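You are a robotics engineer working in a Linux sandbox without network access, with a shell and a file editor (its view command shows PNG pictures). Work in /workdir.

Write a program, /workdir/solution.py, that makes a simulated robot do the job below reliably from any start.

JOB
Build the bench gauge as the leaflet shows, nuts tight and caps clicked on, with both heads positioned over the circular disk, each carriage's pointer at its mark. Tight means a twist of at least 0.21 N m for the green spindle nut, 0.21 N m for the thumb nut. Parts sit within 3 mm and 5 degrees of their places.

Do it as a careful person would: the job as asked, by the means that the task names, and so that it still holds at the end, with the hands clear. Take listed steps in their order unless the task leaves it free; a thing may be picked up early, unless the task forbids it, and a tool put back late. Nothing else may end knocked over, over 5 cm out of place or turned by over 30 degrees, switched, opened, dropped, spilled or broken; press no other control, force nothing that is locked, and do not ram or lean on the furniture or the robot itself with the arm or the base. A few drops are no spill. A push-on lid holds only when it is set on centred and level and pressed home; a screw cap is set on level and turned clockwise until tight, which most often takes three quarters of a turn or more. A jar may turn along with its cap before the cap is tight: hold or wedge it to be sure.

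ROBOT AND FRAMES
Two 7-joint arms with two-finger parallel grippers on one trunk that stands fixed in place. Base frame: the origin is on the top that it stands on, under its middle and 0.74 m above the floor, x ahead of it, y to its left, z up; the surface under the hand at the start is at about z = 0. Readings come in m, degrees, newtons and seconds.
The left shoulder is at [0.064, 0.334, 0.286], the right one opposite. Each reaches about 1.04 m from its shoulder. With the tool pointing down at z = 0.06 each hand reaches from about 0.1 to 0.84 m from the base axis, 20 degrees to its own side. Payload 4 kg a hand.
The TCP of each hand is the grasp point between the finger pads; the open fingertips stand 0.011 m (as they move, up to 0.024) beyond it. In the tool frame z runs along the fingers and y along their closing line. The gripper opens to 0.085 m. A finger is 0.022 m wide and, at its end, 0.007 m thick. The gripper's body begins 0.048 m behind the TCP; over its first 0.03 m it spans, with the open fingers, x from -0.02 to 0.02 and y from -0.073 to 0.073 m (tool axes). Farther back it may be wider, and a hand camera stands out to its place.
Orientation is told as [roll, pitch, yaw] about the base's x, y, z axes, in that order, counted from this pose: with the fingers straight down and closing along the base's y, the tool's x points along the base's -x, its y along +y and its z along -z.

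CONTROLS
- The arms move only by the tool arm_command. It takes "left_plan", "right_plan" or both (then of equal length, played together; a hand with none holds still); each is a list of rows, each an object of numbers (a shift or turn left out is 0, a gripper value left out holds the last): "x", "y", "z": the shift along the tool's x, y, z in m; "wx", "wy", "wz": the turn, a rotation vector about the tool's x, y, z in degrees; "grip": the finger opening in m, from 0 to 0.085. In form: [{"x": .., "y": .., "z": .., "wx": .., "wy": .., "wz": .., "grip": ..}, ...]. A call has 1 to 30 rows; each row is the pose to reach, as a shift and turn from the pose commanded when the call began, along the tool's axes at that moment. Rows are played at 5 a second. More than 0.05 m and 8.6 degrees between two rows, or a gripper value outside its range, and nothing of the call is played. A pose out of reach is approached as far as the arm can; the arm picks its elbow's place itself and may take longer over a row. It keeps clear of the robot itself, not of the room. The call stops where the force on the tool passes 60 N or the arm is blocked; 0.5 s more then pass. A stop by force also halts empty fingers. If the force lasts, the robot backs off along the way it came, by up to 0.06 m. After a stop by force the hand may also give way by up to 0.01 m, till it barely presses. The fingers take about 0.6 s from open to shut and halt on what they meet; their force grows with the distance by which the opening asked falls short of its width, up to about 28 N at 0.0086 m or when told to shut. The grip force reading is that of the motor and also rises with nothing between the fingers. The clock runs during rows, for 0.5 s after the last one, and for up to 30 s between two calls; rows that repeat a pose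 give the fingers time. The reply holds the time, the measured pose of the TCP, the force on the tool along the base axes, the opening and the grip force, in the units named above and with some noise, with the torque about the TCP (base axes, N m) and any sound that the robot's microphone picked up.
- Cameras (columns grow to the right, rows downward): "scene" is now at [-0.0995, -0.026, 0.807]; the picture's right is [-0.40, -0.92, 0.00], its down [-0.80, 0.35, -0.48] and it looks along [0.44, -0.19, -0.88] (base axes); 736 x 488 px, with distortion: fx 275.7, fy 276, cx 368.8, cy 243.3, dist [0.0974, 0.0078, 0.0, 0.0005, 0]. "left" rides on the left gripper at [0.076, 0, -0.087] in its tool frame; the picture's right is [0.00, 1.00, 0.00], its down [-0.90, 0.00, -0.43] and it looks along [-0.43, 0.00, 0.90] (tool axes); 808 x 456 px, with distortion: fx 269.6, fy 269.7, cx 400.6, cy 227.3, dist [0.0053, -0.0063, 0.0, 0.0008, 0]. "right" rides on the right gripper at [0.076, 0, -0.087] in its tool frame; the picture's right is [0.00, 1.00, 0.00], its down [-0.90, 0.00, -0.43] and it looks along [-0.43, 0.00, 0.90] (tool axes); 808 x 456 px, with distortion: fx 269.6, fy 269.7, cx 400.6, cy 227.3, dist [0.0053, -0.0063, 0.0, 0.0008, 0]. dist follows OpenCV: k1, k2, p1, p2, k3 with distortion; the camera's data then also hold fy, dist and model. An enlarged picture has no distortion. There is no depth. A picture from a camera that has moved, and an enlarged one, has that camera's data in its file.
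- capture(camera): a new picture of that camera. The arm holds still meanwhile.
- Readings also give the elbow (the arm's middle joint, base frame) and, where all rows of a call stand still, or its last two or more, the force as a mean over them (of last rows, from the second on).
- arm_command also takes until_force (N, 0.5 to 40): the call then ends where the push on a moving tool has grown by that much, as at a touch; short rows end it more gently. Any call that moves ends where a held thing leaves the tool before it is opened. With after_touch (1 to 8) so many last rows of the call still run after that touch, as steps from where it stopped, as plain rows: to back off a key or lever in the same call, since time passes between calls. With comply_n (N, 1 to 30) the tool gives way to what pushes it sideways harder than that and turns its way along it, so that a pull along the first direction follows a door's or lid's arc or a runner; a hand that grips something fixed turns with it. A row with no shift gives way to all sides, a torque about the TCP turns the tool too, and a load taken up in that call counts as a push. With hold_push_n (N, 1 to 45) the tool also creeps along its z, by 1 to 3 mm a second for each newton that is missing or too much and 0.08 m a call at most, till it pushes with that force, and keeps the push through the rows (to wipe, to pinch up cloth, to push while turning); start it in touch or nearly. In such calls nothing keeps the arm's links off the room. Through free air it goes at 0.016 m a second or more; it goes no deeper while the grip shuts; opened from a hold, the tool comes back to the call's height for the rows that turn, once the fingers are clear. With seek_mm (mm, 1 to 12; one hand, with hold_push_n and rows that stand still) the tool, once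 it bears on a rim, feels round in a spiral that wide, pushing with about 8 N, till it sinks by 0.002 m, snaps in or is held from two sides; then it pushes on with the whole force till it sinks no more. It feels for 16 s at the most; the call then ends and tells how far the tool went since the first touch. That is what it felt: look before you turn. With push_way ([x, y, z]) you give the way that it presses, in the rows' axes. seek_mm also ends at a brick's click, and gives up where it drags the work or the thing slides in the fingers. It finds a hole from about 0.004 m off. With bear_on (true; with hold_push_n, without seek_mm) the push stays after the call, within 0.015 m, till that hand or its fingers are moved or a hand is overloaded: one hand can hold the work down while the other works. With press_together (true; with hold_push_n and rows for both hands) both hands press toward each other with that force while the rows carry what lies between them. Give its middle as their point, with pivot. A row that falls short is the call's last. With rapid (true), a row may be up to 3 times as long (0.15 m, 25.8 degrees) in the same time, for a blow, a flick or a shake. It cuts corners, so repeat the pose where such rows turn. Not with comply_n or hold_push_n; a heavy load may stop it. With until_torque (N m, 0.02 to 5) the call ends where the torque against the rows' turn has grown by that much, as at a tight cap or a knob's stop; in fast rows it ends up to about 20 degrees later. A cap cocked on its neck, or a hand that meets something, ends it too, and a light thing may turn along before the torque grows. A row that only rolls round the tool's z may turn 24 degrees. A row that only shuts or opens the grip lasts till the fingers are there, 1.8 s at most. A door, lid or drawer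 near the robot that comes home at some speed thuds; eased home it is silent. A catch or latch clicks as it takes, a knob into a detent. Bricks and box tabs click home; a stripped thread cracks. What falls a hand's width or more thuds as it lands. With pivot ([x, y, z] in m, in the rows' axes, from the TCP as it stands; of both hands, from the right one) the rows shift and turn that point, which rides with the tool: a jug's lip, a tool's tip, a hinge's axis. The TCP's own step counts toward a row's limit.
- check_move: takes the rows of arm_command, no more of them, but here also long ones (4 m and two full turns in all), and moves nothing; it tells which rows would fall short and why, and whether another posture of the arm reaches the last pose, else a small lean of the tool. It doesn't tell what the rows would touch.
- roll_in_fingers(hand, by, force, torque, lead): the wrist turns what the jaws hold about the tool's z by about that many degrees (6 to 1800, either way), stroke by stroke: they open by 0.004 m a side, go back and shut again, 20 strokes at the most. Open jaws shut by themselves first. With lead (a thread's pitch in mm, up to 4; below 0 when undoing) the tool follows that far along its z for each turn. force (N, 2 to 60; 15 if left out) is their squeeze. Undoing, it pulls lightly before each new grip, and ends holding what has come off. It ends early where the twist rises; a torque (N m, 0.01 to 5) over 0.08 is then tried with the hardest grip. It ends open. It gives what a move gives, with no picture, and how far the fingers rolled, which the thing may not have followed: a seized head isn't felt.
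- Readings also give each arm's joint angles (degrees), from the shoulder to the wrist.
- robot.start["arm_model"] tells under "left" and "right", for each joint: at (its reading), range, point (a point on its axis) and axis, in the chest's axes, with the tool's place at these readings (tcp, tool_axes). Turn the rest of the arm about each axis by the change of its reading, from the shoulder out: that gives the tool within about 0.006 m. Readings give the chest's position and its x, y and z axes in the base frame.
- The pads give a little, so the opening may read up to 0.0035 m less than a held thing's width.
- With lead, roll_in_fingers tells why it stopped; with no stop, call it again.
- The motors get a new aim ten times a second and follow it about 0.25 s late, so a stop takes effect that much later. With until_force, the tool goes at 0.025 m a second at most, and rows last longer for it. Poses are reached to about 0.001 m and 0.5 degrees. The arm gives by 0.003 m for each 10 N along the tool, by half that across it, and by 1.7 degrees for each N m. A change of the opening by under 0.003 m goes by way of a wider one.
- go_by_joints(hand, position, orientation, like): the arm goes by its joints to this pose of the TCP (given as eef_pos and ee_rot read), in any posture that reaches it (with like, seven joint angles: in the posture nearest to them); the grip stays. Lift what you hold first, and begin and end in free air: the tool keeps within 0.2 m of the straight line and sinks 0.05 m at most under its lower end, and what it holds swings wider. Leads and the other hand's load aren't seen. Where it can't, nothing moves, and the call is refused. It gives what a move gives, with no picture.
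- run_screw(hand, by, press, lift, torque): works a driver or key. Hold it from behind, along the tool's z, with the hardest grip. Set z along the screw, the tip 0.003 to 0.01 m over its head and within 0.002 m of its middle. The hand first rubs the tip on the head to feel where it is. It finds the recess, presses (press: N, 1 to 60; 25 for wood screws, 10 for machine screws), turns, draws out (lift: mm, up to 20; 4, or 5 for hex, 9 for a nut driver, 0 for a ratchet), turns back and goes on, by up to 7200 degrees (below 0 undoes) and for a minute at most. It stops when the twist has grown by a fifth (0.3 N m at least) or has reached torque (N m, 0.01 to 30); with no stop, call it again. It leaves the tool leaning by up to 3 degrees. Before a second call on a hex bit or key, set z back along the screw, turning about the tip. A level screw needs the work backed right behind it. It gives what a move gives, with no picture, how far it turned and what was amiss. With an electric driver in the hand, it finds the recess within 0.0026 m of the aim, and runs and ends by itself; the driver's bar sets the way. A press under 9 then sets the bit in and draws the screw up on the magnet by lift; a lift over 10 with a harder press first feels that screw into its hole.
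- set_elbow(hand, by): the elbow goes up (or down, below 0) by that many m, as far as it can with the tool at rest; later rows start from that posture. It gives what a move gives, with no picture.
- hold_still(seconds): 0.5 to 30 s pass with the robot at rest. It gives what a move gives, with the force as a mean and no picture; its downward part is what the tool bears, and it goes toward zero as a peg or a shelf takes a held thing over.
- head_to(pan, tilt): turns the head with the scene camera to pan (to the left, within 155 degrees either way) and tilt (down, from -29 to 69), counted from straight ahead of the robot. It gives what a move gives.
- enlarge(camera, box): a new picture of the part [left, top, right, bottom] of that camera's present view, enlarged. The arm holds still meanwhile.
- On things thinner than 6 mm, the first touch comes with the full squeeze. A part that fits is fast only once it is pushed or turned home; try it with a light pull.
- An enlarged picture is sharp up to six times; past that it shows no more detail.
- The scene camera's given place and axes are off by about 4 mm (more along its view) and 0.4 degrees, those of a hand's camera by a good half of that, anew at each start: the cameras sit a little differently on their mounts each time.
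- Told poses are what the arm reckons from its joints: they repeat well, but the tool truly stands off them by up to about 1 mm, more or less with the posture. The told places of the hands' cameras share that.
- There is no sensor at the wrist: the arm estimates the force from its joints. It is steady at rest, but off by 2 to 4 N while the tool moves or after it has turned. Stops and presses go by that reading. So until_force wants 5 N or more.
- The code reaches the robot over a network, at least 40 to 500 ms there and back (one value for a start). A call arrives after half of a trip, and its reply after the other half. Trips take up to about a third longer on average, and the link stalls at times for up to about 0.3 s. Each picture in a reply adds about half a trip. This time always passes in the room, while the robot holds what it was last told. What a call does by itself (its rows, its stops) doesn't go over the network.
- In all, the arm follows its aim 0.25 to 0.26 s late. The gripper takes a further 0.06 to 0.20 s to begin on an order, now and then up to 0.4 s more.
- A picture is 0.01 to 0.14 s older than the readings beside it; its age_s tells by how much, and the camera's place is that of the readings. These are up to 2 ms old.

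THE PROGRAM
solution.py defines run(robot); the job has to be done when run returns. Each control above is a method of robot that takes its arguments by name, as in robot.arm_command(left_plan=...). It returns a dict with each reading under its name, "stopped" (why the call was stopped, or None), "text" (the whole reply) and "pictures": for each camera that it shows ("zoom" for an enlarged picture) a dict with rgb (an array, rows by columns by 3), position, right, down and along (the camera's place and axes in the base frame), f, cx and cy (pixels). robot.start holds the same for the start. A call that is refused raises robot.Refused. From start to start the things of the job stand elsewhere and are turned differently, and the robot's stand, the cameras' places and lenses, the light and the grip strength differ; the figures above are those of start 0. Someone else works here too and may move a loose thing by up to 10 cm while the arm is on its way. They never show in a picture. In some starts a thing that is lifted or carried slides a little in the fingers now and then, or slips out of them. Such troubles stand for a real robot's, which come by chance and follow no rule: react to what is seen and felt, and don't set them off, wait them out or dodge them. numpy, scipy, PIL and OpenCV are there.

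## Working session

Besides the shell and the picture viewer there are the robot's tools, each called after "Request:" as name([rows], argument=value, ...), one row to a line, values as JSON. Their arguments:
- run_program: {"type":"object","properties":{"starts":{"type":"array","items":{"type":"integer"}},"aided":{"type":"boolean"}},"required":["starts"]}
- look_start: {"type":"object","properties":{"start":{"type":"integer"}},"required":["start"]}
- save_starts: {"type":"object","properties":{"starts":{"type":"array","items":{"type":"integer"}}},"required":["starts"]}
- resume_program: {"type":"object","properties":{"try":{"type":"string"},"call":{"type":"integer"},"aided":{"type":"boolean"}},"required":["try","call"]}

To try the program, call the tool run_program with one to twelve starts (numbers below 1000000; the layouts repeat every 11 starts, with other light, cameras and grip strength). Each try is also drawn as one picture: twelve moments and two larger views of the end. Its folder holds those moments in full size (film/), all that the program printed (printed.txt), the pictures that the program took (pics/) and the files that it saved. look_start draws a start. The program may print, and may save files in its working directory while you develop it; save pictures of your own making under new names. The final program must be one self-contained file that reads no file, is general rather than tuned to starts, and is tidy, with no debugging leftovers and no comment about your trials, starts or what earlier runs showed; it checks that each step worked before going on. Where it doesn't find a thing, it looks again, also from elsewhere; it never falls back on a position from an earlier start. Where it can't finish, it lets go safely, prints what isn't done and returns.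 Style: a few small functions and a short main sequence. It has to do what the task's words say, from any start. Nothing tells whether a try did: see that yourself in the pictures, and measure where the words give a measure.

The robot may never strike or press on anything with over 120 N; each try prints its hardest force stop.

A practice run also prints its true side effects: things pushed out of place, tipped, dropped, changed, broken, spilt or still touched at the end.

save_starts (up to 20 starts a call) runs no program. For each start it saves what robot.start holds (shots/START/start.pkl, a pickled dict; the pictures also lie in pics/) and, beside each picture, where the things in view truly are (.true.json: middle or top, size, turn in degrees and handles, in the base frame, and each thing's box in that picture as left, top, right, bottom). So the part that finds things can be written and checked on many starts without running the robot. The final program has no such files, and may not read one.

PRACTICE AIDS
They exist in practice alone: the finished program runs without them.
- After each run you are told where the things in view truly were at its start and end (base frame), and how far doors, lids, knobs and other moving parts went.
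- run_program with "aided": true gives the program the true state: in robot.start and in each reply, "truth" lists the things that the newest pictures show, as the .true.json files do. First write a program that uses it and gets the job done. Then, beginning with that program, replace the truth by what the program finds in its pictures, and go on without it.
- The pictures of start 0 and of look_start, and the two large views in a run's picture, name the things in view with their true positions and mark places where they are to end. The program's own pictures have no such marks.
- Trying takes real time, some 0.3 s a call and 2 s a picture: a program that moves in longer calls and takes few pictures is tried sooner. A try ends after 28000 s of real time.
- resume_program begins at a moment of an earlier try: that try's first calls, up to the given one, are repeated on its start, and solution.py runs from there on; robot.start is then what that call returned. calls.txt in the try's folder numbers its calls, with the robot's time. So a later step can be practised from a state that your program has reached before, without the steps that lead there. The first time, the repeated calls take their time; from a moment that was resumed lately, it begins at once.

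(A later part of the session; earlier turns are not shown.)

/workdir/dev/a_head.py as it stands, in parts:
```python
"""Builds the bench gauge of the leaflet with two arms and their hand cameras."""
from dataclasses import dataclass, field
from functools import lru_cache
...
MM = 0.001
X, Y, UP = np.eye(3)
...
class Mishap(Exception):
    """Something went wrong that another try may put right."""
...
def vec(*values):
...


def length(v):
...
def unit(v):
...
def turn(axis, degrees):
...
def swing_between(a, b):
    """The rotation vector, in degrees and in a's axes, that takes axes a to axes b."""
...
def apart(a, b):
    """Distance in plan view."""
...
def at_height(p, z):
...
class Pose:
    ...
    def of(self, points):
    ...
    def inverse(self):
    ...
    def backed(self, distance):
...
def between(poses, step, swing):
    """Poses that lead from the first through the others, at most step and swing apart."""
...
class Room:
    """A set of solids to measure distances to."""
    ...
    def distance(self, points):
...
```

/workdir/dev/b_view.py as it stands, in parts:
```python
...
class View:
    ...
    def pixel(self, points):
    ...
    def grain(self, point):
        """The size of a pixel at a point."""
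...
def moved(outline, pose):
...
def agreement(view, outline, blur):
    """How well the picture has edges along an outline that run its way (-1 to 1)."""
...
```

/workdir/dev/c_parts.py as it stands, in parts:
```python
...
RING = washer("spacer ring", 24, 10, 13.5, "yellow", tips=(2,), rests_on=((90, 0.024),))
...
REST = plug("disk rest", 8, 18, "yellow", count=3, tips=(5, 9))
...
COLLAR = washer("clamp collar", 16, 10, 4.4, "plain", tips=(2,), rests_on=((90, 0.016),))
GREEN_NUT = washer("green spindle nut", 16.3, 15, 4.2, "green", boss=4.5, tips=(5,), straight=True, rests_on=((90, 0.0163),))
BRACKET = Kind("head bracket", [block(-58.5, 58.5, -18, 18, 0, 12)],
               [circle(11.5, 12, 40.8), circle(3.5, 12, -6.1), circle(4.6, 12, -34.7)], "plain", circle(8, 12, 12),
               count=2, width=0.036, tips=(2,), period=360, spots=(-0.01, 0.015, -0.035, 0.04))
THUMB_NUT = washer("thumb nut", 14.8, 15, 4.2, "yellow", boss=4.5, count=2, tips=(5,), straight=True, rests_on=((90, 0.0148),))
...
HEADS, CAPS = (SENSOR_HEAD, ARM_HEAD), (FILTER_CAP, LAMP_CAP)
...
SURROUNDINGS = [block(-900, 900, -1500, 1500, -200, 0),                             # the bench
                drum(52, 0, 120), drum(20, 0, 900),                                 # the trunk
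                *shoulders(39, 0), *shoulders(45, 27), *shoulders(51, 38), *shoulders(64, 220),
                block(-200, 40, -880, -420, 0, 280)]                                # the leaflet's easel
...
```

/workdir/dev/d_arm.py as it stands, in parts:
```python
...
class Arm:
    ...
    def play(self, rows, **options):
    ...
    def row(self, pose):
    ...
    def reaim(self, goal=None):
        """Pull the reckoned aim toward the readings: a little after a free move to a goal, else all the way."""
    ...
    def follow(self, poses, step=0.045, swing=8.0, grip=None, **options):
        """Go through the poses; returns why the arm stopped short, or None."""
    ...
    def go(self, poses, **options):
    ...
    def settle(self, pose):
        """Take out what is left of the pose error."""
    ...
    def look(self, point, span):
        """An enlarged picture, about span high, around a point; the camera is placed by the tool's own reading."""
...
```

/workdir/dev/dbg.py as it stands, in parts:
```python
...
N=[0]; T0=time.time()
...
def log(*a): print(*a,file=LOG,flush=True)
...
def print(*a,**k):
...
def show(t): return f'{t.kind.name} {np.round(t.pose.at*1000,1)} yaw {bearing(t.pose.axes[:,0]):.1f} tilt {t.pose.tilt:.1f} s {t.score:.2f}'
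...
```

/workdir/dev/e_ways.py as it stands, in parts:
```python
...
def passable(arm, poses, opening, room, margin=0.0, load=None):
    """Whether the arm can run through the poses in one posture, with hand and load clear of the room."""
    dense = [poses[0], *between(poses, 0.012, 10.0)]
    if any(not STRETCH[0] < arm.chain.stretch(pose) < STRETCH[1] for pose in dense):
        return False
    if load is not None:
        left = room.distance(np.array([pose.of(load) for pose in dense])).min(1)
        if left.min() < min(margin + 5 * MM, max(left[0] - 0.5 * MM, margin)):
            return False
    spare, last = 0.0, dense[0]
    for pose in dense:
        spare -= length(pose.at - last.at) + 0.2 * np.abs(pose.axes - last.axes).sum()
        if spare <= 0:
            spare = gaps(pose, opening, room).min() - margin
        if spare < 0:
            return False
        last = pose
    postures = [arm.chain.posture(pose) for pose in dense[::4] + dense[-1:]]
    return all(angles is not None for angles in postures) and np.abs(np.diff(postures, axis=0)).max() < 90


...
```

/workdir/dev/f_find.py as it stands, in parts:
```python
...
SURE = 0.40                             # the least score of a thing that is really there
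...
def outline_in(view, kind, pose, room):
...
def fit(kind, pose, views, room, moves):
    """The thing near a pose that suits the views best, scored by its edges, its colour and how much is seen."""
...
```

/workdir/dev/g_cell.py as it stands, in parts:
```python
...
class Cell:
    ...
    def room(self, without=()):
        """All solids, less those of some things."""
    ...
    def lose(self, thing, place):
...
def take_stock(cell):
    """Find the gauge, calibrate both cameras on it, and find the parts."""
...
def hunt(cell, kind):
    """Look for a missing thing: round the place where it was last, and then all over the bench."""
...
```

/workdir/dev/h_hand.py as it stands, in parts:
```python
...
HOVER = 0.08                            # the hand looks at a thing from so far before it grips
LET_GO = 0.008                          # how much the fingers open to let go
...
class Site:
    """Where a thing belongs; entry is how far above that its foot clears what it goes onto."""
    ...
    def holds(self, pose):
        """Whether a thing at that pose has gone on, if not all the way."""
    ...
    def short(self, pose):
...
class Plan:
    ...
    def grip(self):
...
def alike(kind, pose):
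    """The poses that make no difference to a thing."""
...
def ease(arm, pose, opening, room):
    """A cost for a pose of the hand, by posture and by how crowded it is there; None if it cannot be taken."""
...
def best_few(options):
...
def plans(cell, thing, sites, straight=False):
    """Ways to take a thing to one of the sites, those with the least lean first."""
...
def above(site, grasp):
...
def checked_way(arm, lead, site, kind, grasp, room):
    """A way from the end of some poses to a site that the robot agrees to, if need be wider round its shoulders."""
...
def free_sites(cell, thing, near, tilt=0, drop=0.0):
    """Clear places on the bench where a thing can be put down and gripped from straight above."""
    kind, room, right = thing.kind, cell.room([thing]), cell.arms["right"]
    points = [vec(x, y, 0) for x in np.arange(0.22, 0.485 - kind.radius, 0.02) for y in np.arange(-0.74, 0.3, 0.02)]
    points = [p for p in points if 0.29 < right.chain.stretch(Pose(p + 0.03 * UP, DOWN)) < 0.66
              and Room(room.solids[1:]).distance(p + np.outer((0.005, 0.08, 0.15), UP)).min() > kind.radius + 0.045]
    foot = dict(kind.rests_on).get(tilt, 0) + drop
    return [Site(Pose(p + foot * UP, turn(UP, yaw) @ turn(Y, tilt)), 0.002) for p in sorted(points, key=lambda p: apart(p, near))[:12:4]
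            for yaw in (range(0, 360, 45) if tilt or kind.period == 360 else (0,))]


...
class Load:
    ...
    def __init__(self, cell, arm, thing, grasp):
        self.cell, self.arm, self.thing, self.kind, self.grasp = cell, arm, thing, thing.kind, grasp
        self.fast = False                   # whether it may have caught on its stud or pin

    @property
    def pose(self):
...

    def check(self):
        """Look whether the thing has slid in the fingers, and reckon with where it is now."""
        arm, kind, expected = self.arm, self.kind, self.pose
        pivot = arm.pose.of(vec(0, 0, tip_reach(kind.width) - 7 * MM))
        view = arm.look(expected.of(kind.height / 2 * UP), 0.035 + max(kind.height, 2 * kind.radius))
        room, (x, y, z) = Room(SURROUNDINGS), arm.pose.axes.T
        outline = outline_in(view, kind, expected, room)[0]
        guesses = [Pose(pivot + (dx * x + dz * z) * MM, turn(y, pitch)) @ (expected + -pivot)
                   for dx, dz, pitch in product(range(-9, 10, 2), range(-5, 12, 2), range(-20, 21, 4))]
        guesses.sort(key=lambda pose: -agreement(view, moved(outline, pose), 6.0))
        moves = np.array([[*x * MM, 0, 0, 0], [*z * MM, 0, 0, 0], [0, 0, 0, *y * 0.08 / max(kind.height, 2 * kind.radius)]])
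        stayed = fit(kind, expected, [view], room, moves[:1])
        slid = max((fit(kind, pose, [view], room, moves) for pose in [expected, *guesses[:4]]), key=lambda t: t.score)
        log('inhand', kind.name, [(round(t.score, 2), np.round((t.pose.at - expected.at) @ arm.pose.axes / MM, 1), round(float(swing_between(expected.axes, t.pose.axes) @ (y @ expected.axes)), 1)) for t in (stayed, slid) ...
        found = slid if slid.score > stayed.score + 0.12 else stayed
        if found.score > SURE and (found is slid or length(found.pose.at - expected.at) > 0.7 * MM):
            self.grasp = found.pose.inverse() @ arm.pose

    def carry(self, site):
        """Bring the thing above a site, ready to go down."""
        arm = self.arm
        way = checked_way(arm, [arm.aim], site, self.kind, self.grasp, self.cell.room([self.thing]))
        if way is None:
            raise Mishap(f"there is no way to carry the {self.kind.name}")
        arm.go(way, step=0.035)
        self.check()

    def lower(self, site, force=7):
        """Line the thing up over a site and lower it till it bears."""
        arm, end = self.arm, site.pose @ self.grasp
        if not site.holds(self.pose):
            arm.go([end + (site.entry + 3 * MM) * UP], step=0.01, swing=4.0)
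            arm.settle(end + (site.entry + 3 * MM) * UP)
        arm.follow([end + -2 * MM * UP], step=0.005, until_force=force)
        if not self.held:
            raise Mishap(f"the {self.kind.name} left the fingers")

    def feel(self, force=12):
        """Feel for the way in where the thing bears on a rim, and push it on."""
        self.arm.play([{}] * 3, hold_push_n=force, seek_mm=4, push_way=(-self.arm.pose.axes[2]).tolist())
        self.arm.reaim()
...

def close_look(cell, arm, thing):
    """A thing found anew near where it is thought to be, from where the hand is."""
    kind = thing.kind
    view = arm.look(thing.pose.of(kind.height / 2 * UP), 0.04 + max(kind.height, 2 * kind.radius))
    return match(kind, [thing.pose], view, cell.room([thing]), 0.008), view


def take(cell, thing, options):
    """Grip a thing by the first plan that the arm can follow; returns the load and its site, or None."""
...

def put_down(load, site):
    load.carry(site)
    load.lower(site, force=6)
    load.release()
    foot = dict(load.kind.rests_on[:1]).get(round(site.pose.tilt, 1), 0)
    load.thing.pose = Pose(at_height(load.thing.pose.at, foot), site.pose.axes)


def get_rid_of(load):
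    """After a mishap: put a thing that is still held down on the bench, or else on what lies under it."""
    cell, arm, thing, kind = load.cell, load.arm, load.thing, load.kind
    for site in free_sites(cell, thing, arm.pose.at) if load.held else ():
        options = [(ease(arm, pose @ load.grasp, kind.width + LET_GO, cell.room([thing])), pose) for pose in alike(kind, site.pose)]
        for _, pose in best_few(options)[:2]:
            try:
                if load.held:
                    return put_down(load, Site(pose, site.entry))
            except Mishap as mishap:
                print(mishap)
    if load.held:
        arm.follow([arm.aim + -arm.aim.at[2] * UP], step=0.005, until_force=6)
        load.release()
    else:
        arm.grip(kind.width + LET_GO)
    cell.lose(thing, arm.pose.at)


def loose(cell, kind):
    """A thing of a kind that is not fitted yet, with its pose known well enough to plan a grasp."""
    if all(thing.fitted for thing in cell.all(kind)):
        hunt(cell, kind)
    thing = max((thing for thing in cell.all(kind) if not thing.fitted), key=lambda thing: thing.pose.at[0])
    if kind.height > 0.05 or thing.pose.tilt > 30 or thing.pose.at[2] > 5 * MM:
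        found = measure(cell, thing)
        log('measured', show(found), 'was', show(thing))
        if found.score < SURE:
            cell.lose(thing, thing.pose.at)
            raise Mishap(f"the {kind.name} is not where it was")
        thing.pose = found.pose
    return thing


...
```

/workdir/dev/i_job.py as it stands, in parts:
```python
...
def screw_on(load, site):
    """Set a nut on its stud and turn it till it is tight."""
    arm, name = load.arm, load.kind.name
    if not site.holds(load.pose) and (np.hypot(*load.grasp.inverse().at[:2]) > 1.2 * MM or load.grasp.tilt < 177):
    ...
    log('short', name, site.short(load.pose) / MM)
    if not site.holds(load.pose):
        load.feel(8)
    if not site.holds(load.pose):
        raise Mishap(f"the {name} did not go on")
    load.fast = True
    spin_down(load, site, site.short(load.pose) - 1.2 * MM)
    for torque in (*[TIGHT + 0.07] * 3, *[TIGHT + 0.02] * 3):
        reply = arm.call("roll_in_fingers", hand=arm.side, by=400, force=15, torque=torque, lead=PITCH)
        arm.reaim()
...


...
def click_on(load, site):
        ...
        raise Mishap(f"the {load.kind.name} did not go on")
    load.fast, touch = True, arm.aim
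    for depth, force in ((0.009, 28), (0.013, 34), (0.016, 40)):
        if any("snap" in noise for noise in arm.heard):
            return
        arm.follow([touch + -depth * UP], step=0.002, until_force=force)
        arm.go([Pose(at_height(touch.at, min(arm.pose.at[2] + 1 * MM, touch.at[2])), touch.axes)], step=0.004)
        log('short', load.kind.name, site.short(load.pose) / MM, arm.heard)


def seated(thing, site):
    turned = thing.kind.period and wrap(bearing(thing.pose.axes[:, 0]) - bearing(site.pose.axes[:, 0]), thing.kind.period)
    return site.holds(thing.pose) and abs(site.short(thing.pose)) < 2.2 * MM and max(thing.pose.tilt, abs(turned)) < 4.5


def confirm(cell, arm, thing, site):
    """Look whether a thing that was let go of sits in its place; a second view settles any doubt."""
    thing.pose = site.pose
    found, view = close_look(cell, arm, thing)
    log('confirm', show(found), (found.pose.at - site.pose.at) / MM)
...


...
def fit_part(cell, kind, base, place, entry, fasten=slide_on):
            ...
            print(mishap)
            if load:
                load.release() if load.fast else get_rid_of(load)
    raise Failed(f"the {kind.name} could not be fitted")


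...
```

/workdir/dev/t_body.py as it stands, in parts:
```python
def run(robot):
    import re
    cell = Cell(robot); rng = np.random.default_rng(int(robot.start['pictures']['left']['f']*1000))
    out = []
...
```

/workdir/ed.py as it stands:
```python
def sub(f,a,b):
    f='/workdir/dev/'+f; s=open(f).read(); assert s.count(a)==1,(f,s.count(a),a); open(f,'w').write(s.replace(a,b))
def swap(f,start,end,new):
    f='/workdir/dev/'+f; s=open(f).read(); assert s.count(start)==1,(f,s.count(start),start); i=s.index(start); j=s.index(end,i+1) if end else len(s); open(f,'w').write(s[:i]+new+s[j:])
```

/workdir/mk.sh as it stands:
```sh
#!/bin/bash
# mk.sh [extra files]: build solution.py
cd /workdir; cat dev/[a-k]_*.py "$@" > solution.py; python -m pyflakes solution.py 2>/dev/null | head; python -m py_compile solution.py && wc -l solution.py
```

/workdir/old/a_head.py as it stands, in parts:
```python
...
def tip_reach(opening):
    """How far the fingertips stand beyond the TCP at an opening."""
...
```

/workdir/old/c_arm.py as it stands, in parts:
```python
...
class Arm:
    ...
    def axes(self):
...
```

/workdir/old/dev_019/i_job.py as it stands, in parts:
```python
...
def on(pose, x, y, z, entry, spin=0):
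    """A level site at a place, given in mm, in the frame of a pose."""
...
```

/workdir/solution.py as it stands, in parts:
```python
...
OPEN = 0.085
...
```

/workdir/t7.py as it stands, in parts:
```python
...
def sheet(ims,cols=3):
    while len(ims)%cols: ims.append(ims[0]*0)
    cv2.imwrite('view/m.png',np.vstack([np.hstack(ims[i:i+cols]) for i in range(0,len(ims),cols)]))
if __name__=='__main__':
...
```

```bash
cd /workdir; cat > /tmp/e5.py <<'EOF'
exec(open('/workdir/ed.py').read())
sub('h_hand.py','''    foot = dict(kind.rests_on).get(tilt, 0) + drop
    return [Site(Pose(p + foot * UP, turn(UP, yaw) @ turn(Y, tilt)), 0.002) for p in sorted(points, key=lambda p: apart(p, near))[:12:4]
            for yaw in (range(0, 360, 45) if tilt or kind.period == 360 else (0,))]
''','''    points = sorted(points, key=lambda p: apart(p, near))
    points = points[:8:7] + [min(points, key=lambda p: apart(p, side)) for side in ((0.33, 0.12), (0.33, -0.58)) if points]
    foot = dict(kind.rests_on).get(tilt, 0) + drop
    return [Site(Pose(p + foot * UP, turn(UP, yaw) @ turn(Y, tilt)), 0.002) for p in points
            for yaw in (range(0, 360, 45) if tilt or kind.period == 360 else (0,))]
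''')
sub('e_ways.py','''room.distance(np.array([pose.of(load) for pose in dense])).min(1)''','''room.distance(np.array([pose.of(load) for pose in [poses[0], *between(poses, 0.008, 10.0)]])).min(1)''')
swap('h_hand.py','    def check(self):','def close_look(','''    def check(self):
        """Look whether the thing has slid in the fingers, and reckon with where it is now."""
        arm, kind, expected = self.arm, self.kind, self.pose
        pivot = arm.pose.of(vec(0, 0, tip_reach(kind.width) - 7 * MM))
        view = arm.look(expected.of(kind.height / 2 * UP), 0.035 + max(kind.height, 2 * kind.radius))
        room, (x, y, z) = Room(SURROUNDINGS), arm.pose.axes.T
        outline = outline_in(view, kind, expected, room)[0]
        guesses = [Pose(pivot + (dx * x + dz * z) * MM, turn(y, pitch)) @ (expected + -pivot)
                   for dx, dz, pitch in product(range(-9, 10, 2), range(-5, 12, 2), range(-20, 21, 4))]
        guesses.sort(key=lambda pose: -agreement(view, moved(outline, pose), 6.0))
        moves = np.array([[*x * MM, 0, 0, 0], [*z * MM, 0, 0, 0], [0, 0, 0, *y * 0.08 / max(kind.height, 2 * kind.radius)]])
        stayed = fit(kind, expected, [view], room, moves[:1])
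        slid = max((fit(kind, pose, [view], room, moves) for pose in [expected, *guesses[:4]]), key=lambda t: t.score)
        log('inhand', kind.name, [(round(t.score, 2), np.round((t.pose.at - expected.at) @ arm.pose.axes / MM, 1), round(float(swing_between(expected.axes, t.pose.axes) @ (y @ expected.axes)), 1)) for t in (stayed, slid)])
        found = slid if slid.score > stayed.score + 0.12 else stayed
        if found.score > SURE and (found is slid or length(found.pose.at - expected.at) > 0.7 * MM):
            self.grasp = found.pose.inverse() @ arm.pose
        self.known = slid.score > 0.16

    def fits(self, site):
        """Whether the hand has room to set the thing on a site as it holds it now, and to leave."""
        end = site.pose @ self.grasp
        return self.known and passable(self.arm, [above(site, self.grasp), end, end.backed(HOVER)], self.kind.width + LET_GO,
                                       self.cell.room([self.thing]), -3 * MM)

    def carry(self, site):
        """Bring the thing above a site, with a look at it before a long way down and after; True if it can go on."""
        arm = self.arm
        way = checked_way(arm, [arm.aim], site, self.kind, self.grasp, self.cell.room([self.thing]))
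        if way is None:
            raise Mishap(f"there is no way to carry the {self.kind.name}")
        if way[-2].at[2] - way[-1].at[2] > 0.03:
            arm.go(way[:-1], step=0.035)
            self.check()
            if not self.fits(site):
                return False
            way = [above(site, self.grasp)]
        arm.go(way, step=0.035)
        self.check()
        return self.fits(site)

    def lower(self, site, force=7):
        """Line the thing up over a site and lower it till it bears."""
        arm, end = self.arm, site.pose @ self.grasp
        if not site.holds(self.pose):
            arm.go([end + (site.entry + 3 * MM) * UP], step=0.01, swing=4.0)
            arm.settle(end + (site.entry + 3 * MM) * UP)
        arm.follow([end + -2 * MM * UP], step=0.005, until_force=force)
        if not self.held:
            raise Mishap(f"the {self.kind.name} left the fingers")

    def feel(self, force=12):
        """Feel for the way in where the thing bears on a rim, and push it on."""
        self.arm.play([{}] * 3, hold_push_n=force, seek_mm=4, push_way=(-self.arm.pose.axes[2]).tolist())
        self.arm.reaim()

    def release(self):
        """Let go and draw back to where the camera sees the thing."""
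        arm, self.thing.pose = self.arm, self.pose
        arm.grip(self.kind.width + LET_GO)
        arm.reaim()
        if not arm.follow([arm.aim.backed(0.025)], step=0.013):
            arm.follow([arm.aim.backed(HOVER - 0.025)] * 2)

    def abandon(self):
        """Lower the thing on what lies under it and let go; it has to be found anew."""
        place = self.pose.at
        if self.held:
            self.arm.follow([self.arm.aim + -self.arm.aim.at[2] * UP], step=0.005, until_force=6)
            self.release()
        else:
            self.arm.grip(self.kind.width + LET_GO)
        self.cell.lose(self.thing, place)


''')
sub('h_hand.py','''        self.fast = False                   # whether it may have caught on its stud or pin
''','''        self.fast = False                   # whether it may have caught on its stud or pin
        self.known = True                   # whether the last look showed how it sits in the fingers
''')
swap('h_hand.py','def put_down(','def loose(','''def put_down(load, site):
    """Set a thing down on the bench; True if it is known to lie at the site."""
    if not load.carry(site):
        load.abandon()
        return False
    load.lower(site, force=6)
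    load.release()
    foot = dict(load.kind.rests_on[:1]).get(round(site.pose.tilt, 1), 0)
    load.thing.pose = Pose(at_height(load.thing.pose.at, foot), site.pose.axes)
    return True


def get_rid_of(load):
    """After a mishap: put a thing that is still held down on the bench, or else on what lies under it."""
    cell, arm, thing, kind = load.cell, load.arm, load.thing, load.kind
    for site in free_sites(cell, thing, arm.pose.at) if load.held else ():
        options = [(ease(arm, pose @ load.grasp, kind.width + LET_GO, cell.room([thing])), pose) for pose in alike(kind, site.pose)]
        for _, pose in best_few(options)[:2]:
            try:
                if load.held:
                    return put_down(load, Site(pose, site.entry))
            except Mishap as mishap:
                print(mishap)
    load.abandon()


''')
sub('i_job.py','''                if not site.holds(load.pose):
                    load.carry(site)
                fasten(load, site)
                arm, thing = load.arm, load.thing
                load, _ = None, load.release()
                confirm(cell, arm, thing, site)
''','''                if not site.holds(load.pose) and not load.carry(site):
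                    raise Mishap(f"the {kind.name} sits askew in the fingers")
                fasten(load, site)
                load.release()
                arm, thing, load = load.arm, load.thing, None
                confirm(cell, arm, thing, site)
''')
sub('i_job.py','''            if load:
                load.release() if load.fast else get_rid_of(load)
''','''            if load and load.fast:
                load.release()
            elif load:
                get_rid_of(load)
''')
swap('i_job.py','    load.fast, touch = True, arm.aim','def seated(','''    load.fast, touch = True, arm.aim
    for depth, force in ((0.009, 28), (0.013, 34), (0.016, 40)):
        arm.follow([touch + -depth * UP], step=0.002, until_force=force)
        arm.go([Pose(at_height(touch.at, arm.pose.at[2] - 1 * MM), touch.axes)], step=0.004)
        log('short', load.kind.name, site.short(load.pose) / MM, arm.heard)
        if last_noise(arm) == "snap":
            return
    if site.short(load.pose) > 1.5 * MM:
        raise Mishap(f"the {load.kind.name} did not click on")


def last_noise(arm):
    """The last that was heard of a cap's catch: "snap" as it takes, "pop" as it comes off."""
    return ([None] + [word for noise in arm.heard for word in re.findall("snap|pop", noise)])[-1]


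''')
sub('i_job.py','''    thing.pose = site.pose
    found, view = close_look''','''    if thing.kind in CAPS and last_noise(arm) == "pop":
        raise Mishap(f"the {thing.kind.name} came loose again")
    thing.pose = site.pose
    found, view = close_look''')
sub('a_head.py','from dataclasses','import re\nfrom dataclasses')
EOF
python /tmp/e5.py; grep -h -A3 "{'until_force': 28}" runs/022_start[0147]/log.txt | cut -c1-150 | head -24
```

```text
708 r arm_c {'until_force': 28} t 1299.0 [ 325.3 -127.9  228.6] [0.1, 0.2, -150.5] F [-3.5, -3.2, 19.0] w 0.0216 j3 -9.3 j7 -9.8 ex 0.1199 tz 0.03 ['h
709 r arm_c  t 1300.3 [ 324.7 -128.2  228.8] [0.1, 0.0, -150.5] F [0.6, -1.2, -1.1] w 0.0216 j3 -9.3 j7 -9.7 ex 0.1199 tz 0.02 
short filter cap 0.5000522418742159 ['heard: snap']
710 r arm_c  t 1301.3 [ 325.  -128.   229.1] [0.1, 0.0, -150.0] F [0.9, -0.2, -1.0] w 0.0305 j3 -9.4 j7 -9.2 ex 0.1199 tz 0.05 
--
734 r arm_c {'until_force': 28} t 1329.3 [ 324.9 -210.9  237.3] [0.2, -0.2, -150.0] F [-5.5, -1.4, 20.5] w 0.0216 j3 -10.4 j7 4.9 ex 0.0829 tz -0.04 [
735 r arm_c  t 1330.4 [ 324.8 -210.9  237.7] [0.2, -0.3, -150.0] F [-0.8, 1.1, -1.0] w 0.0216 j3 -10.4 j7 4.8 ex 0.0829 tz -0.12 
short lamp cap 0.8000495447541278 ['heard: snap']
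736 r arm_c  t 1331.4 [ 324.9 -210.8  237.8] [0.2, -0.3, -150.0] F [-1.1, 1.0, 0.1] w 0.0305 j3 -10.5 j7 4.8 ex 0.0829 tz -0.14 
--
848 r arm_c {'until_force': 28} t 1658.1 [ 325.2 -176.2  227.8] [0.1, 0.3, -149.9] F [-3.5, -2.1, 16.5] w 0.022 j3 -2.4 j7 -0.2 ex 0.0969 tz 0.08 ['he
849 r arm_c  t 1659.0 [ 325.2 -176.3  228.1] [0.1, 0.1, -149.9] F [1.0, -0.3, -1.7] w 0.022 j3 -2.4 j7 -0.2 ex 0.0979 tz 0.04 
short filter cap -0.7997029531689737 ['heard: snap']
850 r arm_c  t 1660.0 [ 325.2 -176.3  229.3] [0.1, 0.1, -149.9] F [0.5, -0.1, 0.0] w 0.0296 j3 -2.4 j7 -0.2 ex 0.0972 tz 0.02 
--
877 r arm_c {'until_force': 28} t 1693.0 [ 324.7 -260.8  237.4] [0.1, 0.4, -164.5] F [-6.0, -2.0, 19.2] w 0.022 j3 -12.3 j7 0.9 ex 0.0618 tz 0.05 ['he
878 r arm_c  t 1694.2 [ 324.8 -260.8  237.4] [0.1, 0.3, -164.5] F [-0.8, -0.8, -0.4] w 0.022 j3 -12.3 j7 0.9 ex 0.0618 tz 0.04 
short lamp cap 3.04257667085947 ['heard: snap']
879 r arm_c  t 1695.6 [ 324.2 -261.   238.6] [0.1, 0.3, -164.5] F [-1.1, -1.4, -0.8] w 0.0296 j3 -12.2 j7 0.9 ex 0.0609 tz 0.01 
--
705 r arm_c {'until_force': 28} t 1313.3 [ 324.5 -178.3  228.4] [0.1, 0.1, -149.5] F [-3.5, -1.2, 18.5] w 0.0216 j3 -18.7 j7 -1.9 ex 0.102 tz -0.01 ['
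706 r arm_c  t 1314.5 [ 324.4 -178.4  228.7] [0.0, 0.0, -149.6] F [1.7, 1.3, -2.6] w 0.0216 j3 -18.7 j7 -1.8 ex 0.1023 tz -0.03 
short filter cap 0.19999999999992246 ['heard: snap']
707 r arm_c  t 1316.0 [ 324.5 -178.3  228.9] [0.0, 0.0, -149.5] F [2.4, 1.2, -1.7] w 0.0304 j3 -18.7 j7 -1.8 ex 0.1021 tz -0.06 
```

```bash
cd /workdir; cat > dev/t_drop.py <<'EOF'


def build(cell):
    take_stock(cell)
    yield "spacer ring"
    rng = np.random.default_rng(1)
    for thing in [t for t in cell.things if t.kind in (REST, COLLAR, GREEN_NUT, THUMB_NUT, *CAPS, BRACKET, RING)]:
        try:
            if thing.pose.at[0] < 0.2: continue
            sites = free_sites(cell, thing, thing.pose.at)
            taken = take(cell, thing, plans(cell, thing, sites))
            if not taken: continue
            load, site = taken
            arm = load.arm
            arm.go([arm.aim + rng.uniform(0.12, 0.24) * UP], step=0.035)
            d = unit(at_height(vec(0.33, np.clip(thing.pose.at[1], -0.6, 0.12), 0) - arm.aim.at, 0) + 0.01 * X) if not -0.45 < thing.pose.at[1] < 0 else Y
            arm.go([arm.aim + -0.05 * d], step=0.035)
            rows = [dict(arm.row(arm.aim + 0.025 * k * d), **({'grip': thing.kind.width + 0.003} if k >= 2 else {})) for k in range(1, 5)]
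            arm.play(rows); arm.reaim(); arm.grip(OPEN)
            cell.lose(thing, arm.pose.at)
            try: hunt(cell, thing.kind)
            except Failed as e: print(e); continue
            print('found', show(cell.things[-1]), N[0])
        except Mishap as m:
            print(m)
EOF
./mk.sh dev/dbg.py dev/t_drop.py
```

```text
1864 solution.py
```

Request:
run_program(starts=[0,1,3,7])

```text
start 0: the program ran to its end; ended at 470 s after 269 calls; force stops 0; side effects: bg sensor nut was dropped, not set down; bg arm nut was dropped, not set down; bg ring was dropped, not set down; bg sensor bracket was dropped, not set down; picture: runs/024_start0/film.png
truly, at the start (base frame, m): brass spacer ring middle [0.482, -0.213, 0.005], turned 149.0 degrees; small turntable middle [0.433, -0.516, 0.014], turned -126.0 degrees; disk rest middle [0.25, -0.442, 0.009], turned 99.0 degrees; disk rest middle [0.502, -0.308, 0.009], turned -5.0 degrees; disk rest middle [0.276, -0.391, 0.009], turned 25.0 degrees; small circular disk middle [0.389, 0.133, 0.01], turned 87.0 degrees; clamp collar middle [0.482, -0.028, 0.005], turned -81.0 degrees; small arm head middle [0.228, 0.144, 0.055], turned -18.0 degrees; head bracket middle [0.253, -0.649, 0.006], turned 51.0 degrees; small sensor head middle [0.212, 0.248, 0.049], turned 138.0 degrees; green spindle nut middle [0.463, -0.134, 0.008], turned -65.0 degrees; thumb nut middle [0.286, 0.134, 0.008], turned 56.0 degrees; lamp cap middle [0.454, -0.286, 0.011], turned -76.0 degrees; thumb nut middle [0.453, 0.233, 0.008], turned -12.0 degrees; filter cap middle [0.446, -0.082, 0.011], turned -32.0 degrees; red carriage middle [0.248, -0.305, 0.148], slid to 0.0 (shut 0.0, open 0.105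)
truly, at the end (base frame, m): brass spacer ring middle [0.482, -0.219, 0.005], turned 157.0 degrees; small turntable middle [0.433, -0.516, 0.014], turned -126.0 degrees; disk rest middle [0.147, -0.454, 0.021], turned 127.0 degrees; disk rest middle [0.457, -0.381, 0.009], turned -5.0 degrees; disk rest middle [0.276, -0.391, 0.009], turned 25.0 degrees; small circular disk middle [0.389, 0.133, 0.01], turned 87.0 degrees; clamp collar middle [0.482, -0.029, 0.005], turned -66.0 degrees; head bracket middle [0.14, -0.439, 0.006], turned 89.0 degrees; small arm head middle [0.228, 0.144, 0.055], turned -18.0 degrees; head bracket middle [0.3, -0.617, 0.006], turned 44.0 degrees; small sensor head middle [0.212, 0.248, 0.049], turned 138.0 degrees; green spindle nut middle [0.474, -0.126, 0.008], turned -88.0 degrees; thumb nut middle [0.302, 0.133, 0.008], turned 46.0 degrees; lamp cap middle [0.44, -0.313, 0.011], turned 48.0 degrees; thumb nut middle [0.437, 0.248, 0.008], turned 114.0 degrees; filter cap middle [0.448, -0.079, 0.011], turned -6.0 degrees
truly, parts that move: red carriage slides from 0 (shut) to 105 (open) mm: 0 at the start, 0 to 0 on the way, 0 at the end; blue carriage slides from 0 (shut) to 105 (open) mm: 0 at the start, 0 to 0 on the way, 0 at the end
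found thumb nut [436.3 247.6   0. ] yaw 0.0 tilt 0.0 s 0.75 26
found head bracket [ 300.5 -617.     0. ] yaw -45.7 tilt 0.0 s 0.85 28
found spacer ring [ 481.5 -219.     0. ] yaw 0.0 tilt 0.0 s 0.72 30
found thumb nut [302.  132.8   0. ] yaw 0.0 tilt 0.0 s 0.86 32
the fingers did not get the disk rest
found green spindle nut [ 474.1 -126.1    0. ] yaw 0.0 tilt 0.0 s 0.75 35
found disk rest [ 277.7 -392.5   17.8] yaw 0.0 tilt 0.0 s 0.62 37
found filter cap [447.7 -79.2  -0. ] yaw 0.0 tilt 0.0 s 0.69 39
found clamp collar [482.3 -28.8   0. ] yaw 0.0 tilt 0.0 s 0.72 41
found lamp cap [ 438.1 -308.9   -0. ] yaw 0.0 tilt 0.0 s 0.41 43
The gauge is built.

start 1: the program ran to its end; ended at 513 s after 281 calls; force stops 0; side effects: none; picture: runs/024_start1/film.png
truly, at the start (base frame, m): brass spacer ring middle [0.252, -0.538, 0.005], turned 79.0 degrees; small turntable middle [0.367, -0.652, 0.014], turned -7.0 degrees; disk rest middle [0.33, -0.547, 0.009], turned 55.0 degrees; disk rest middle [0.441, -0.52, 0.009], turned 148.0 degrees; disk rest middle [0.202, -0.684, 0.009], turned -38.0 degrees; small circular disk middle [0.389, 0.11, 0.01], turned 23.0 degrees; clamp collar middle [0.307, -0.459, 0.005], turned 112.0 degrees; head bracket middle [0.416, -0.462, 0.006], turned -78.0 degrees; small arm head middle [0.124, 0.09, 0.055], turned -159.0 degrees; small sensor head middle [0.247, 0.256, 0.019], turned 54.0 degrees; green spindle nut middle [0.461, -0.192, 0.008], turned -40.0 degrees; thumb nut middle [0.258, 0.039, 0.008], turned 44.0 degrees; lamp cap middle [0.472, -0.388, 0.011], turned -108.0 degrees; thumb nut middle [0.327, 0.239, 0.008], turned 67.0 degrees; filter cap middle [0.483, -0.074, 0.011], turned -83.0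 degrees; blue carriage middle [0.248, -0.085, 0.148], slid to 0.0 (shut 0.0, open 0.105)
truly, at the end (base frame, m): brass spacer ring middle [0.239, -0.539, 0.005], turned 82.0 degrees; small turntable middle [0.367, -0.652, 0.014], turned -7.0 degrees; disk rest middle [0.314, -0.556, 0.008], turned 145.0 degrees; disk rest middle [0.434, -0.535, 0.009], turned 134.0 degrees; disk rest middle [0.196, -0.685, 0.009], turned -60.0 degrees; small circular disk middle [0.389, 0.11, 0.01], turned 23.0 degrees; clamp collar middle [0.306, -0.454, 0.005], turned 106.0 degrees; head bracket middle [0.416, -0.462, 0.006], turned -78.0 degrees; small arm head middle [0.124, 0.09, 0.055], turned -159.0 degrees; head bracket middle [0.171, -0.531, 0.006], turned 1.0 degrees; small sensor head middle [0.23, 0.218, 0.019], turned -88.0 degrees; green spindle nut middle [0.464, -0.194, 0.008], turned -29.0 degrees; thumb nut middle [0.276, -0.491, 0.015], turned 130.0 degrees; lamp cap middle [0.472, -0.39, 0.011], turned -117.0 degrees; thumb nut middle [0.256, 0.322, 0.008], turned -44.0 degrees; filter cap middle [0.484, -0.072, 0.011], turned -82.0 degrees
truly, parts that move: blue carriage slides from 0 (shut) to 105 (open) mm: 0 at the start, 0 to 0 on the way, 0 at the end; red carriage slides from 0 (shut) to 105 (open) mm: 0 at the start, 0 to 0 on the way, 0 at the end
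found green spindle nut [ 465.1 -193.3    0. ] yaw 0.0 tilt 0.0 s 0.82 24
found thumb nut [327.3 232.1  14.8] yaw 0.0 tilt 0.0 s 0.63 26
found spacer ring [ 240.  -539.4    0. ] yaw 0.0 tilt 0.0 s 0.82 28
found disk rest [ 435.5 -536.1    0. ] yaw 0.0 tilt 0.0 s 0.77 30
found thumb nut [257.9 316.7   0. ] yaw 0.0 tilt 0.0 s 0.61 33
found disk rest [ 196.  -686.3    0. ] yaw 0.0 tilt 0.0 s 0.72 35
found clamp collar [ 307.2 -455.     0. ] yaw 0.0 tilt 0.0 s 0.74 37
found disk rest [ 432.1 -536.1   17.8] yaw 0.0 tilt 0.0 s 0.71 39
found lamp cap [ 473.3 -390.7   -0. ] yaw 0.0 tilt 0.0 s 0.71 41
found filter cap [484.9 -71.6  -0. ] yaw 0.0 tilt 0.0 s 0.66 43
The gauge is built.

start 3: the program ran to its end; ended at 443 s after 220 calls; force stops 0; side effects: none; picture: runs/024_start3/film.png
truly, at the start (base frame, m): brass spacer ring middle [0.43, -0.449, 0.005], turned 11.0 degrees; small turntable middle [0.332, -0.614, 0.014], turned 13.0 degrees; disk rest middle [0.161, -0.638, 0.009], turned 100.0 degrees; disk rest middle [0.174, -0.68, 0.009], turned -133.0 degrees; disk rest middle [0.46, -0.156, 0.009], turned 162.0 degrees; small circular disk middle [0.431, 0.069, 0.01], turned -174.0 degrees; clamp collar middle [0.442, -0.536, 0.005], turned 69.0 degrees; head bracket middle [0.138, -0.385, 0.006], turned -180.0 degrees; small arm head middle [0.204, -0.003, 0.055], turned 152.0 degrees; head bracket middle [0.191, -0.533, 0.006], turned -17.0 degrees; small sensor head middle [0.146, 0.121, 0.06], turned 139.0 degrees; green spindle nut middle [0.495, -0.23, 0.008], turned -10.0 degrees; thumb nut middle [0.271, 0.087, 0.008], turned -129.0 degrees; lamp cap middle [0.463, -0.357, 0.011], turned 161.0 degrees; thumb nut middle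 [0.296, 0.23, 0.008], turned -141.0 degrees; filter cap middle [0.479, -0.057, 0.011], turned -169.0 degrees
truly, at the end (base frame, m): brass spacer ring middle [0.428, -0.452, 0.005], turned 7.0 degrees; small turntable middle [0.332, -0.614, 0.014], turned 13.0 degrees; disk rest middle [0.161, -0.638, 0.009], turned 100.0 degrees; disk rest middle [0.174, -0.68, 0.009], turned -133.0 degrees; disk rest middle [0.425, -0.024, 0.009], turned 83.0 degrees; small circular disk middle [0.431, 0.069, 0.01], turned -174.0 degrees; clamp collar middle [0.432, -0.536, 0.005], turned 83.0 degrees; head bracket middle [0.138, -0.385, 0.006], turned -180.0 degrees; small arm head middle [0.204, -0.003, 0.055], turned 152.0 degrees; head bracket middle [0.191, -0.533, 0.006], turned -17.0 degrees; small sensor head middle [0.146, 0.121, 0.06], turned 139.0 degrees; green spindle nut middle [0.441, -0.061, 0.008], turned 106.0 degrees; thumb nut middle [0.264, 0.086, 0.008], turned -145.0 degrees; lamp cap middle [0.463, -0.36, 0.011], turned 168.0 degrees; thumb nut middle [0.342, 0.203, 0.008], turned -95.0 degrees; filter cap middle [0.477, -0.053, 0.011], turned -170.0 degrees
found green spindle nut [440.7 -62.4   0. ] yaw 0.0 tilt 0.0 s 0.70 26
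found spacer ring [ 428.1 -451.4    0. ] yaw 0.0 tilt 0.0 s 0.77 28
found thumb nut [262.9  86.6   0. ] yaw 0.0 tilt 0.0 s 0.83 30
found clamp collar [ 432.4 -535.2    0. ] yaw 0.0 tilt 0.0 s 0.72 32
found thumb nut [341.3 203.3   0. ] yaw 0.0 tilt 0.0 s 0.71 34
the disk rest is not where it was
found lamp cap [ 463.5 -359.5   -0. ] yaw 0.0 tilt 0.0 s 0.59 37
found filter cap [476.8 -52.9  -0. ] yaw 0.0 tilt 0.0 s 0.69 39
The gauge is built.

start 7: the program ran to its end; ended at 520 s after 285 calls; force stops 0; side effects: none; picture: runs/024_start7/film.png
truly, at the start (base frame, m): brass spacer ring middle [0.476, -0.328, 0.005], turned 91.0 degrees; small turntable middle [0.395, -0.594, 0.014], turned 42.0 degrees; disk rest middle [0.302, -0.478, 0.009], turned -96.0 degrees; disk rest middle [0.149, -0.649, 0.009], turned 18.0 degrees; disk rest middle [0.263, -0.476, 0.009], turned 13.0 degrees; small circular disk middle [0.382, 0.075, 0.01], turned -55.0 degrees; clamp collar middle [0.439, -0.473, 0.005], turned -10.0 degrees; head bracket middle [0.004, -0.22, 0.006], turned -85.0 degrees; small arm head middle [0.113, 0.133, 0.055], turned 67.0 degrees; head bracket middle [0.186, -0.564, 0.006], turned -86.0 degrees; small sensor head middle [0.104, 0.191, 0.049], turned -7.0 degrees; green spindle nut middle [0.467, -0.149, 0.008], turned -46.0 degrees; thumb nut middle [0.25, 0.024, 0.008], turned -139.0 degrees; lamp cap middle [0.447, -0.414, 0.011], turned 64.0 degrees; thumb nut middle [0.234, 0.19, 0.008], turned -159.0 degrees; filter cap middle [0.435, -0.089, 0.011], turned 150.0 degrees
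truly, at the end (base frame, m): brass spacer ring middle [0.474, -0.327, 0.005], turned 92.0 degrees; small turntable middle [0.395, -0.594, 0.014], turned 42.0 degrees; disk rest middle [0.3, -0.478, 0.009], turned -90.0 degrees; disk rest middle [0.149, -0.649, 0.009], turned 18.0 degrees; disk rest middle [0.188, -0.469, 0.009], turned 17.0 degrees; small circular disk middle [0.382, 0.075, 0.01], turned -55.0 degrees; clamp collar middle [0.422, -0.468, 0.005], turned -4.0 degrees; head bracket middle [0.004, -0.22, 0.006], turned -85.0 degrees; small arm head middle [0.113, 0.133, 0.055], turned 67.0 degrees; head bracket middle [0.186, -0.564, 0.006], turned -86.0 degrees; small sensor head middle [0.104, 0.191, 0.049], turned -7.0 degrees; green spindle nut middle [0.418, -0.368, 0.008], turned -24.0 degrees; thumb nut middle [0.238, 0.037, 0.008], turned -115.0 degrees; lamp cap middle [0.452, -0.428, 0.011], turned 65.0 degrees; thumb nut middle [0.227, 0.197, 0.008], turned -177.0 degrees; filter cap middle [0.434, -0.083, 0.011], turned 172.0 degrees
found thumb nut [239.1  36.7   0. ] yaw 0.0 tilt 0.0 s 0.79 26
found spacer ring [ 475.3 -327.3    0. ] yaw 0.0 tilt 0.0 s 0.80 28
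found thumb nut [227.8 197.6   0. ] yaw 0.0 tilt 0.0 s 0.82 30
the fingers did not get the disk rest
found disk rest [ 188.7 -469.2    0. ] yaw 0.0 tilt 0.0 s 0.76 40
found disk rest [ 300.4 -478.9    0. ] yaw 0.0 tilt 0.0 s 0.76 42
found lamp cap [ 453.3 -428.7   -0. ] yaw 0.0 tilt 0.0 s 0.72 44
found filter cap [435.  -82.9  -0. ] yaw 0.0 tilt 0.0 s 0.63 46
found clamp collar [ 422.7 -468.6    0. ] yaw 0.0 tilt 0.0 s 0.74 48
The gauge is built.
```

```bash
cd /workdir; cat > crop.py <<'EOF'
exec(open('off.py').read())
# crop.py run:view:x:y:z ...
ims=[]
for a in sys.argv[1:]:
    r,n,x,y,z=a.split(':'); v=load(f'runs/{r}/v{int(n):03d}.pkl'); p=vec(float(x),float(y),float(z)); u=v.pixel(p); h=int(0.035/v.grain(p))
    im=cv2.getRectSubPix(v.rgb,(2*h,2*h),tuple(map(float,u)))[:,:,::-1]
    im=cv2.resize(im,(330,330),interpolation=cv2.INTER_CUBIC); cv2.putText(im,a[4:],(4,16),0,.5,(0,255,255),1); ims.append(im)
while len(ims)%4: ims.append(0*ims[0])
cv2.imwrite('view/m.png',np.vstack([np.hstack(ims[i:i+4]) for i in range(0,len(ims),4)]))
EOF
python crop.py 024_start0:43:.44:-.313:.011 024_start1:33:.256:.322:.008 024_start1:39:.314:-.556:.008 024_start1:39:.276:-.491:.015 024_start0:37:.147:-.454:.021 024_start3:37:.463:-.36:.011 024_start3:34:.342:.203:.008 024_start3:26:.441:-.061:.008
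```

```text
(no output)
```

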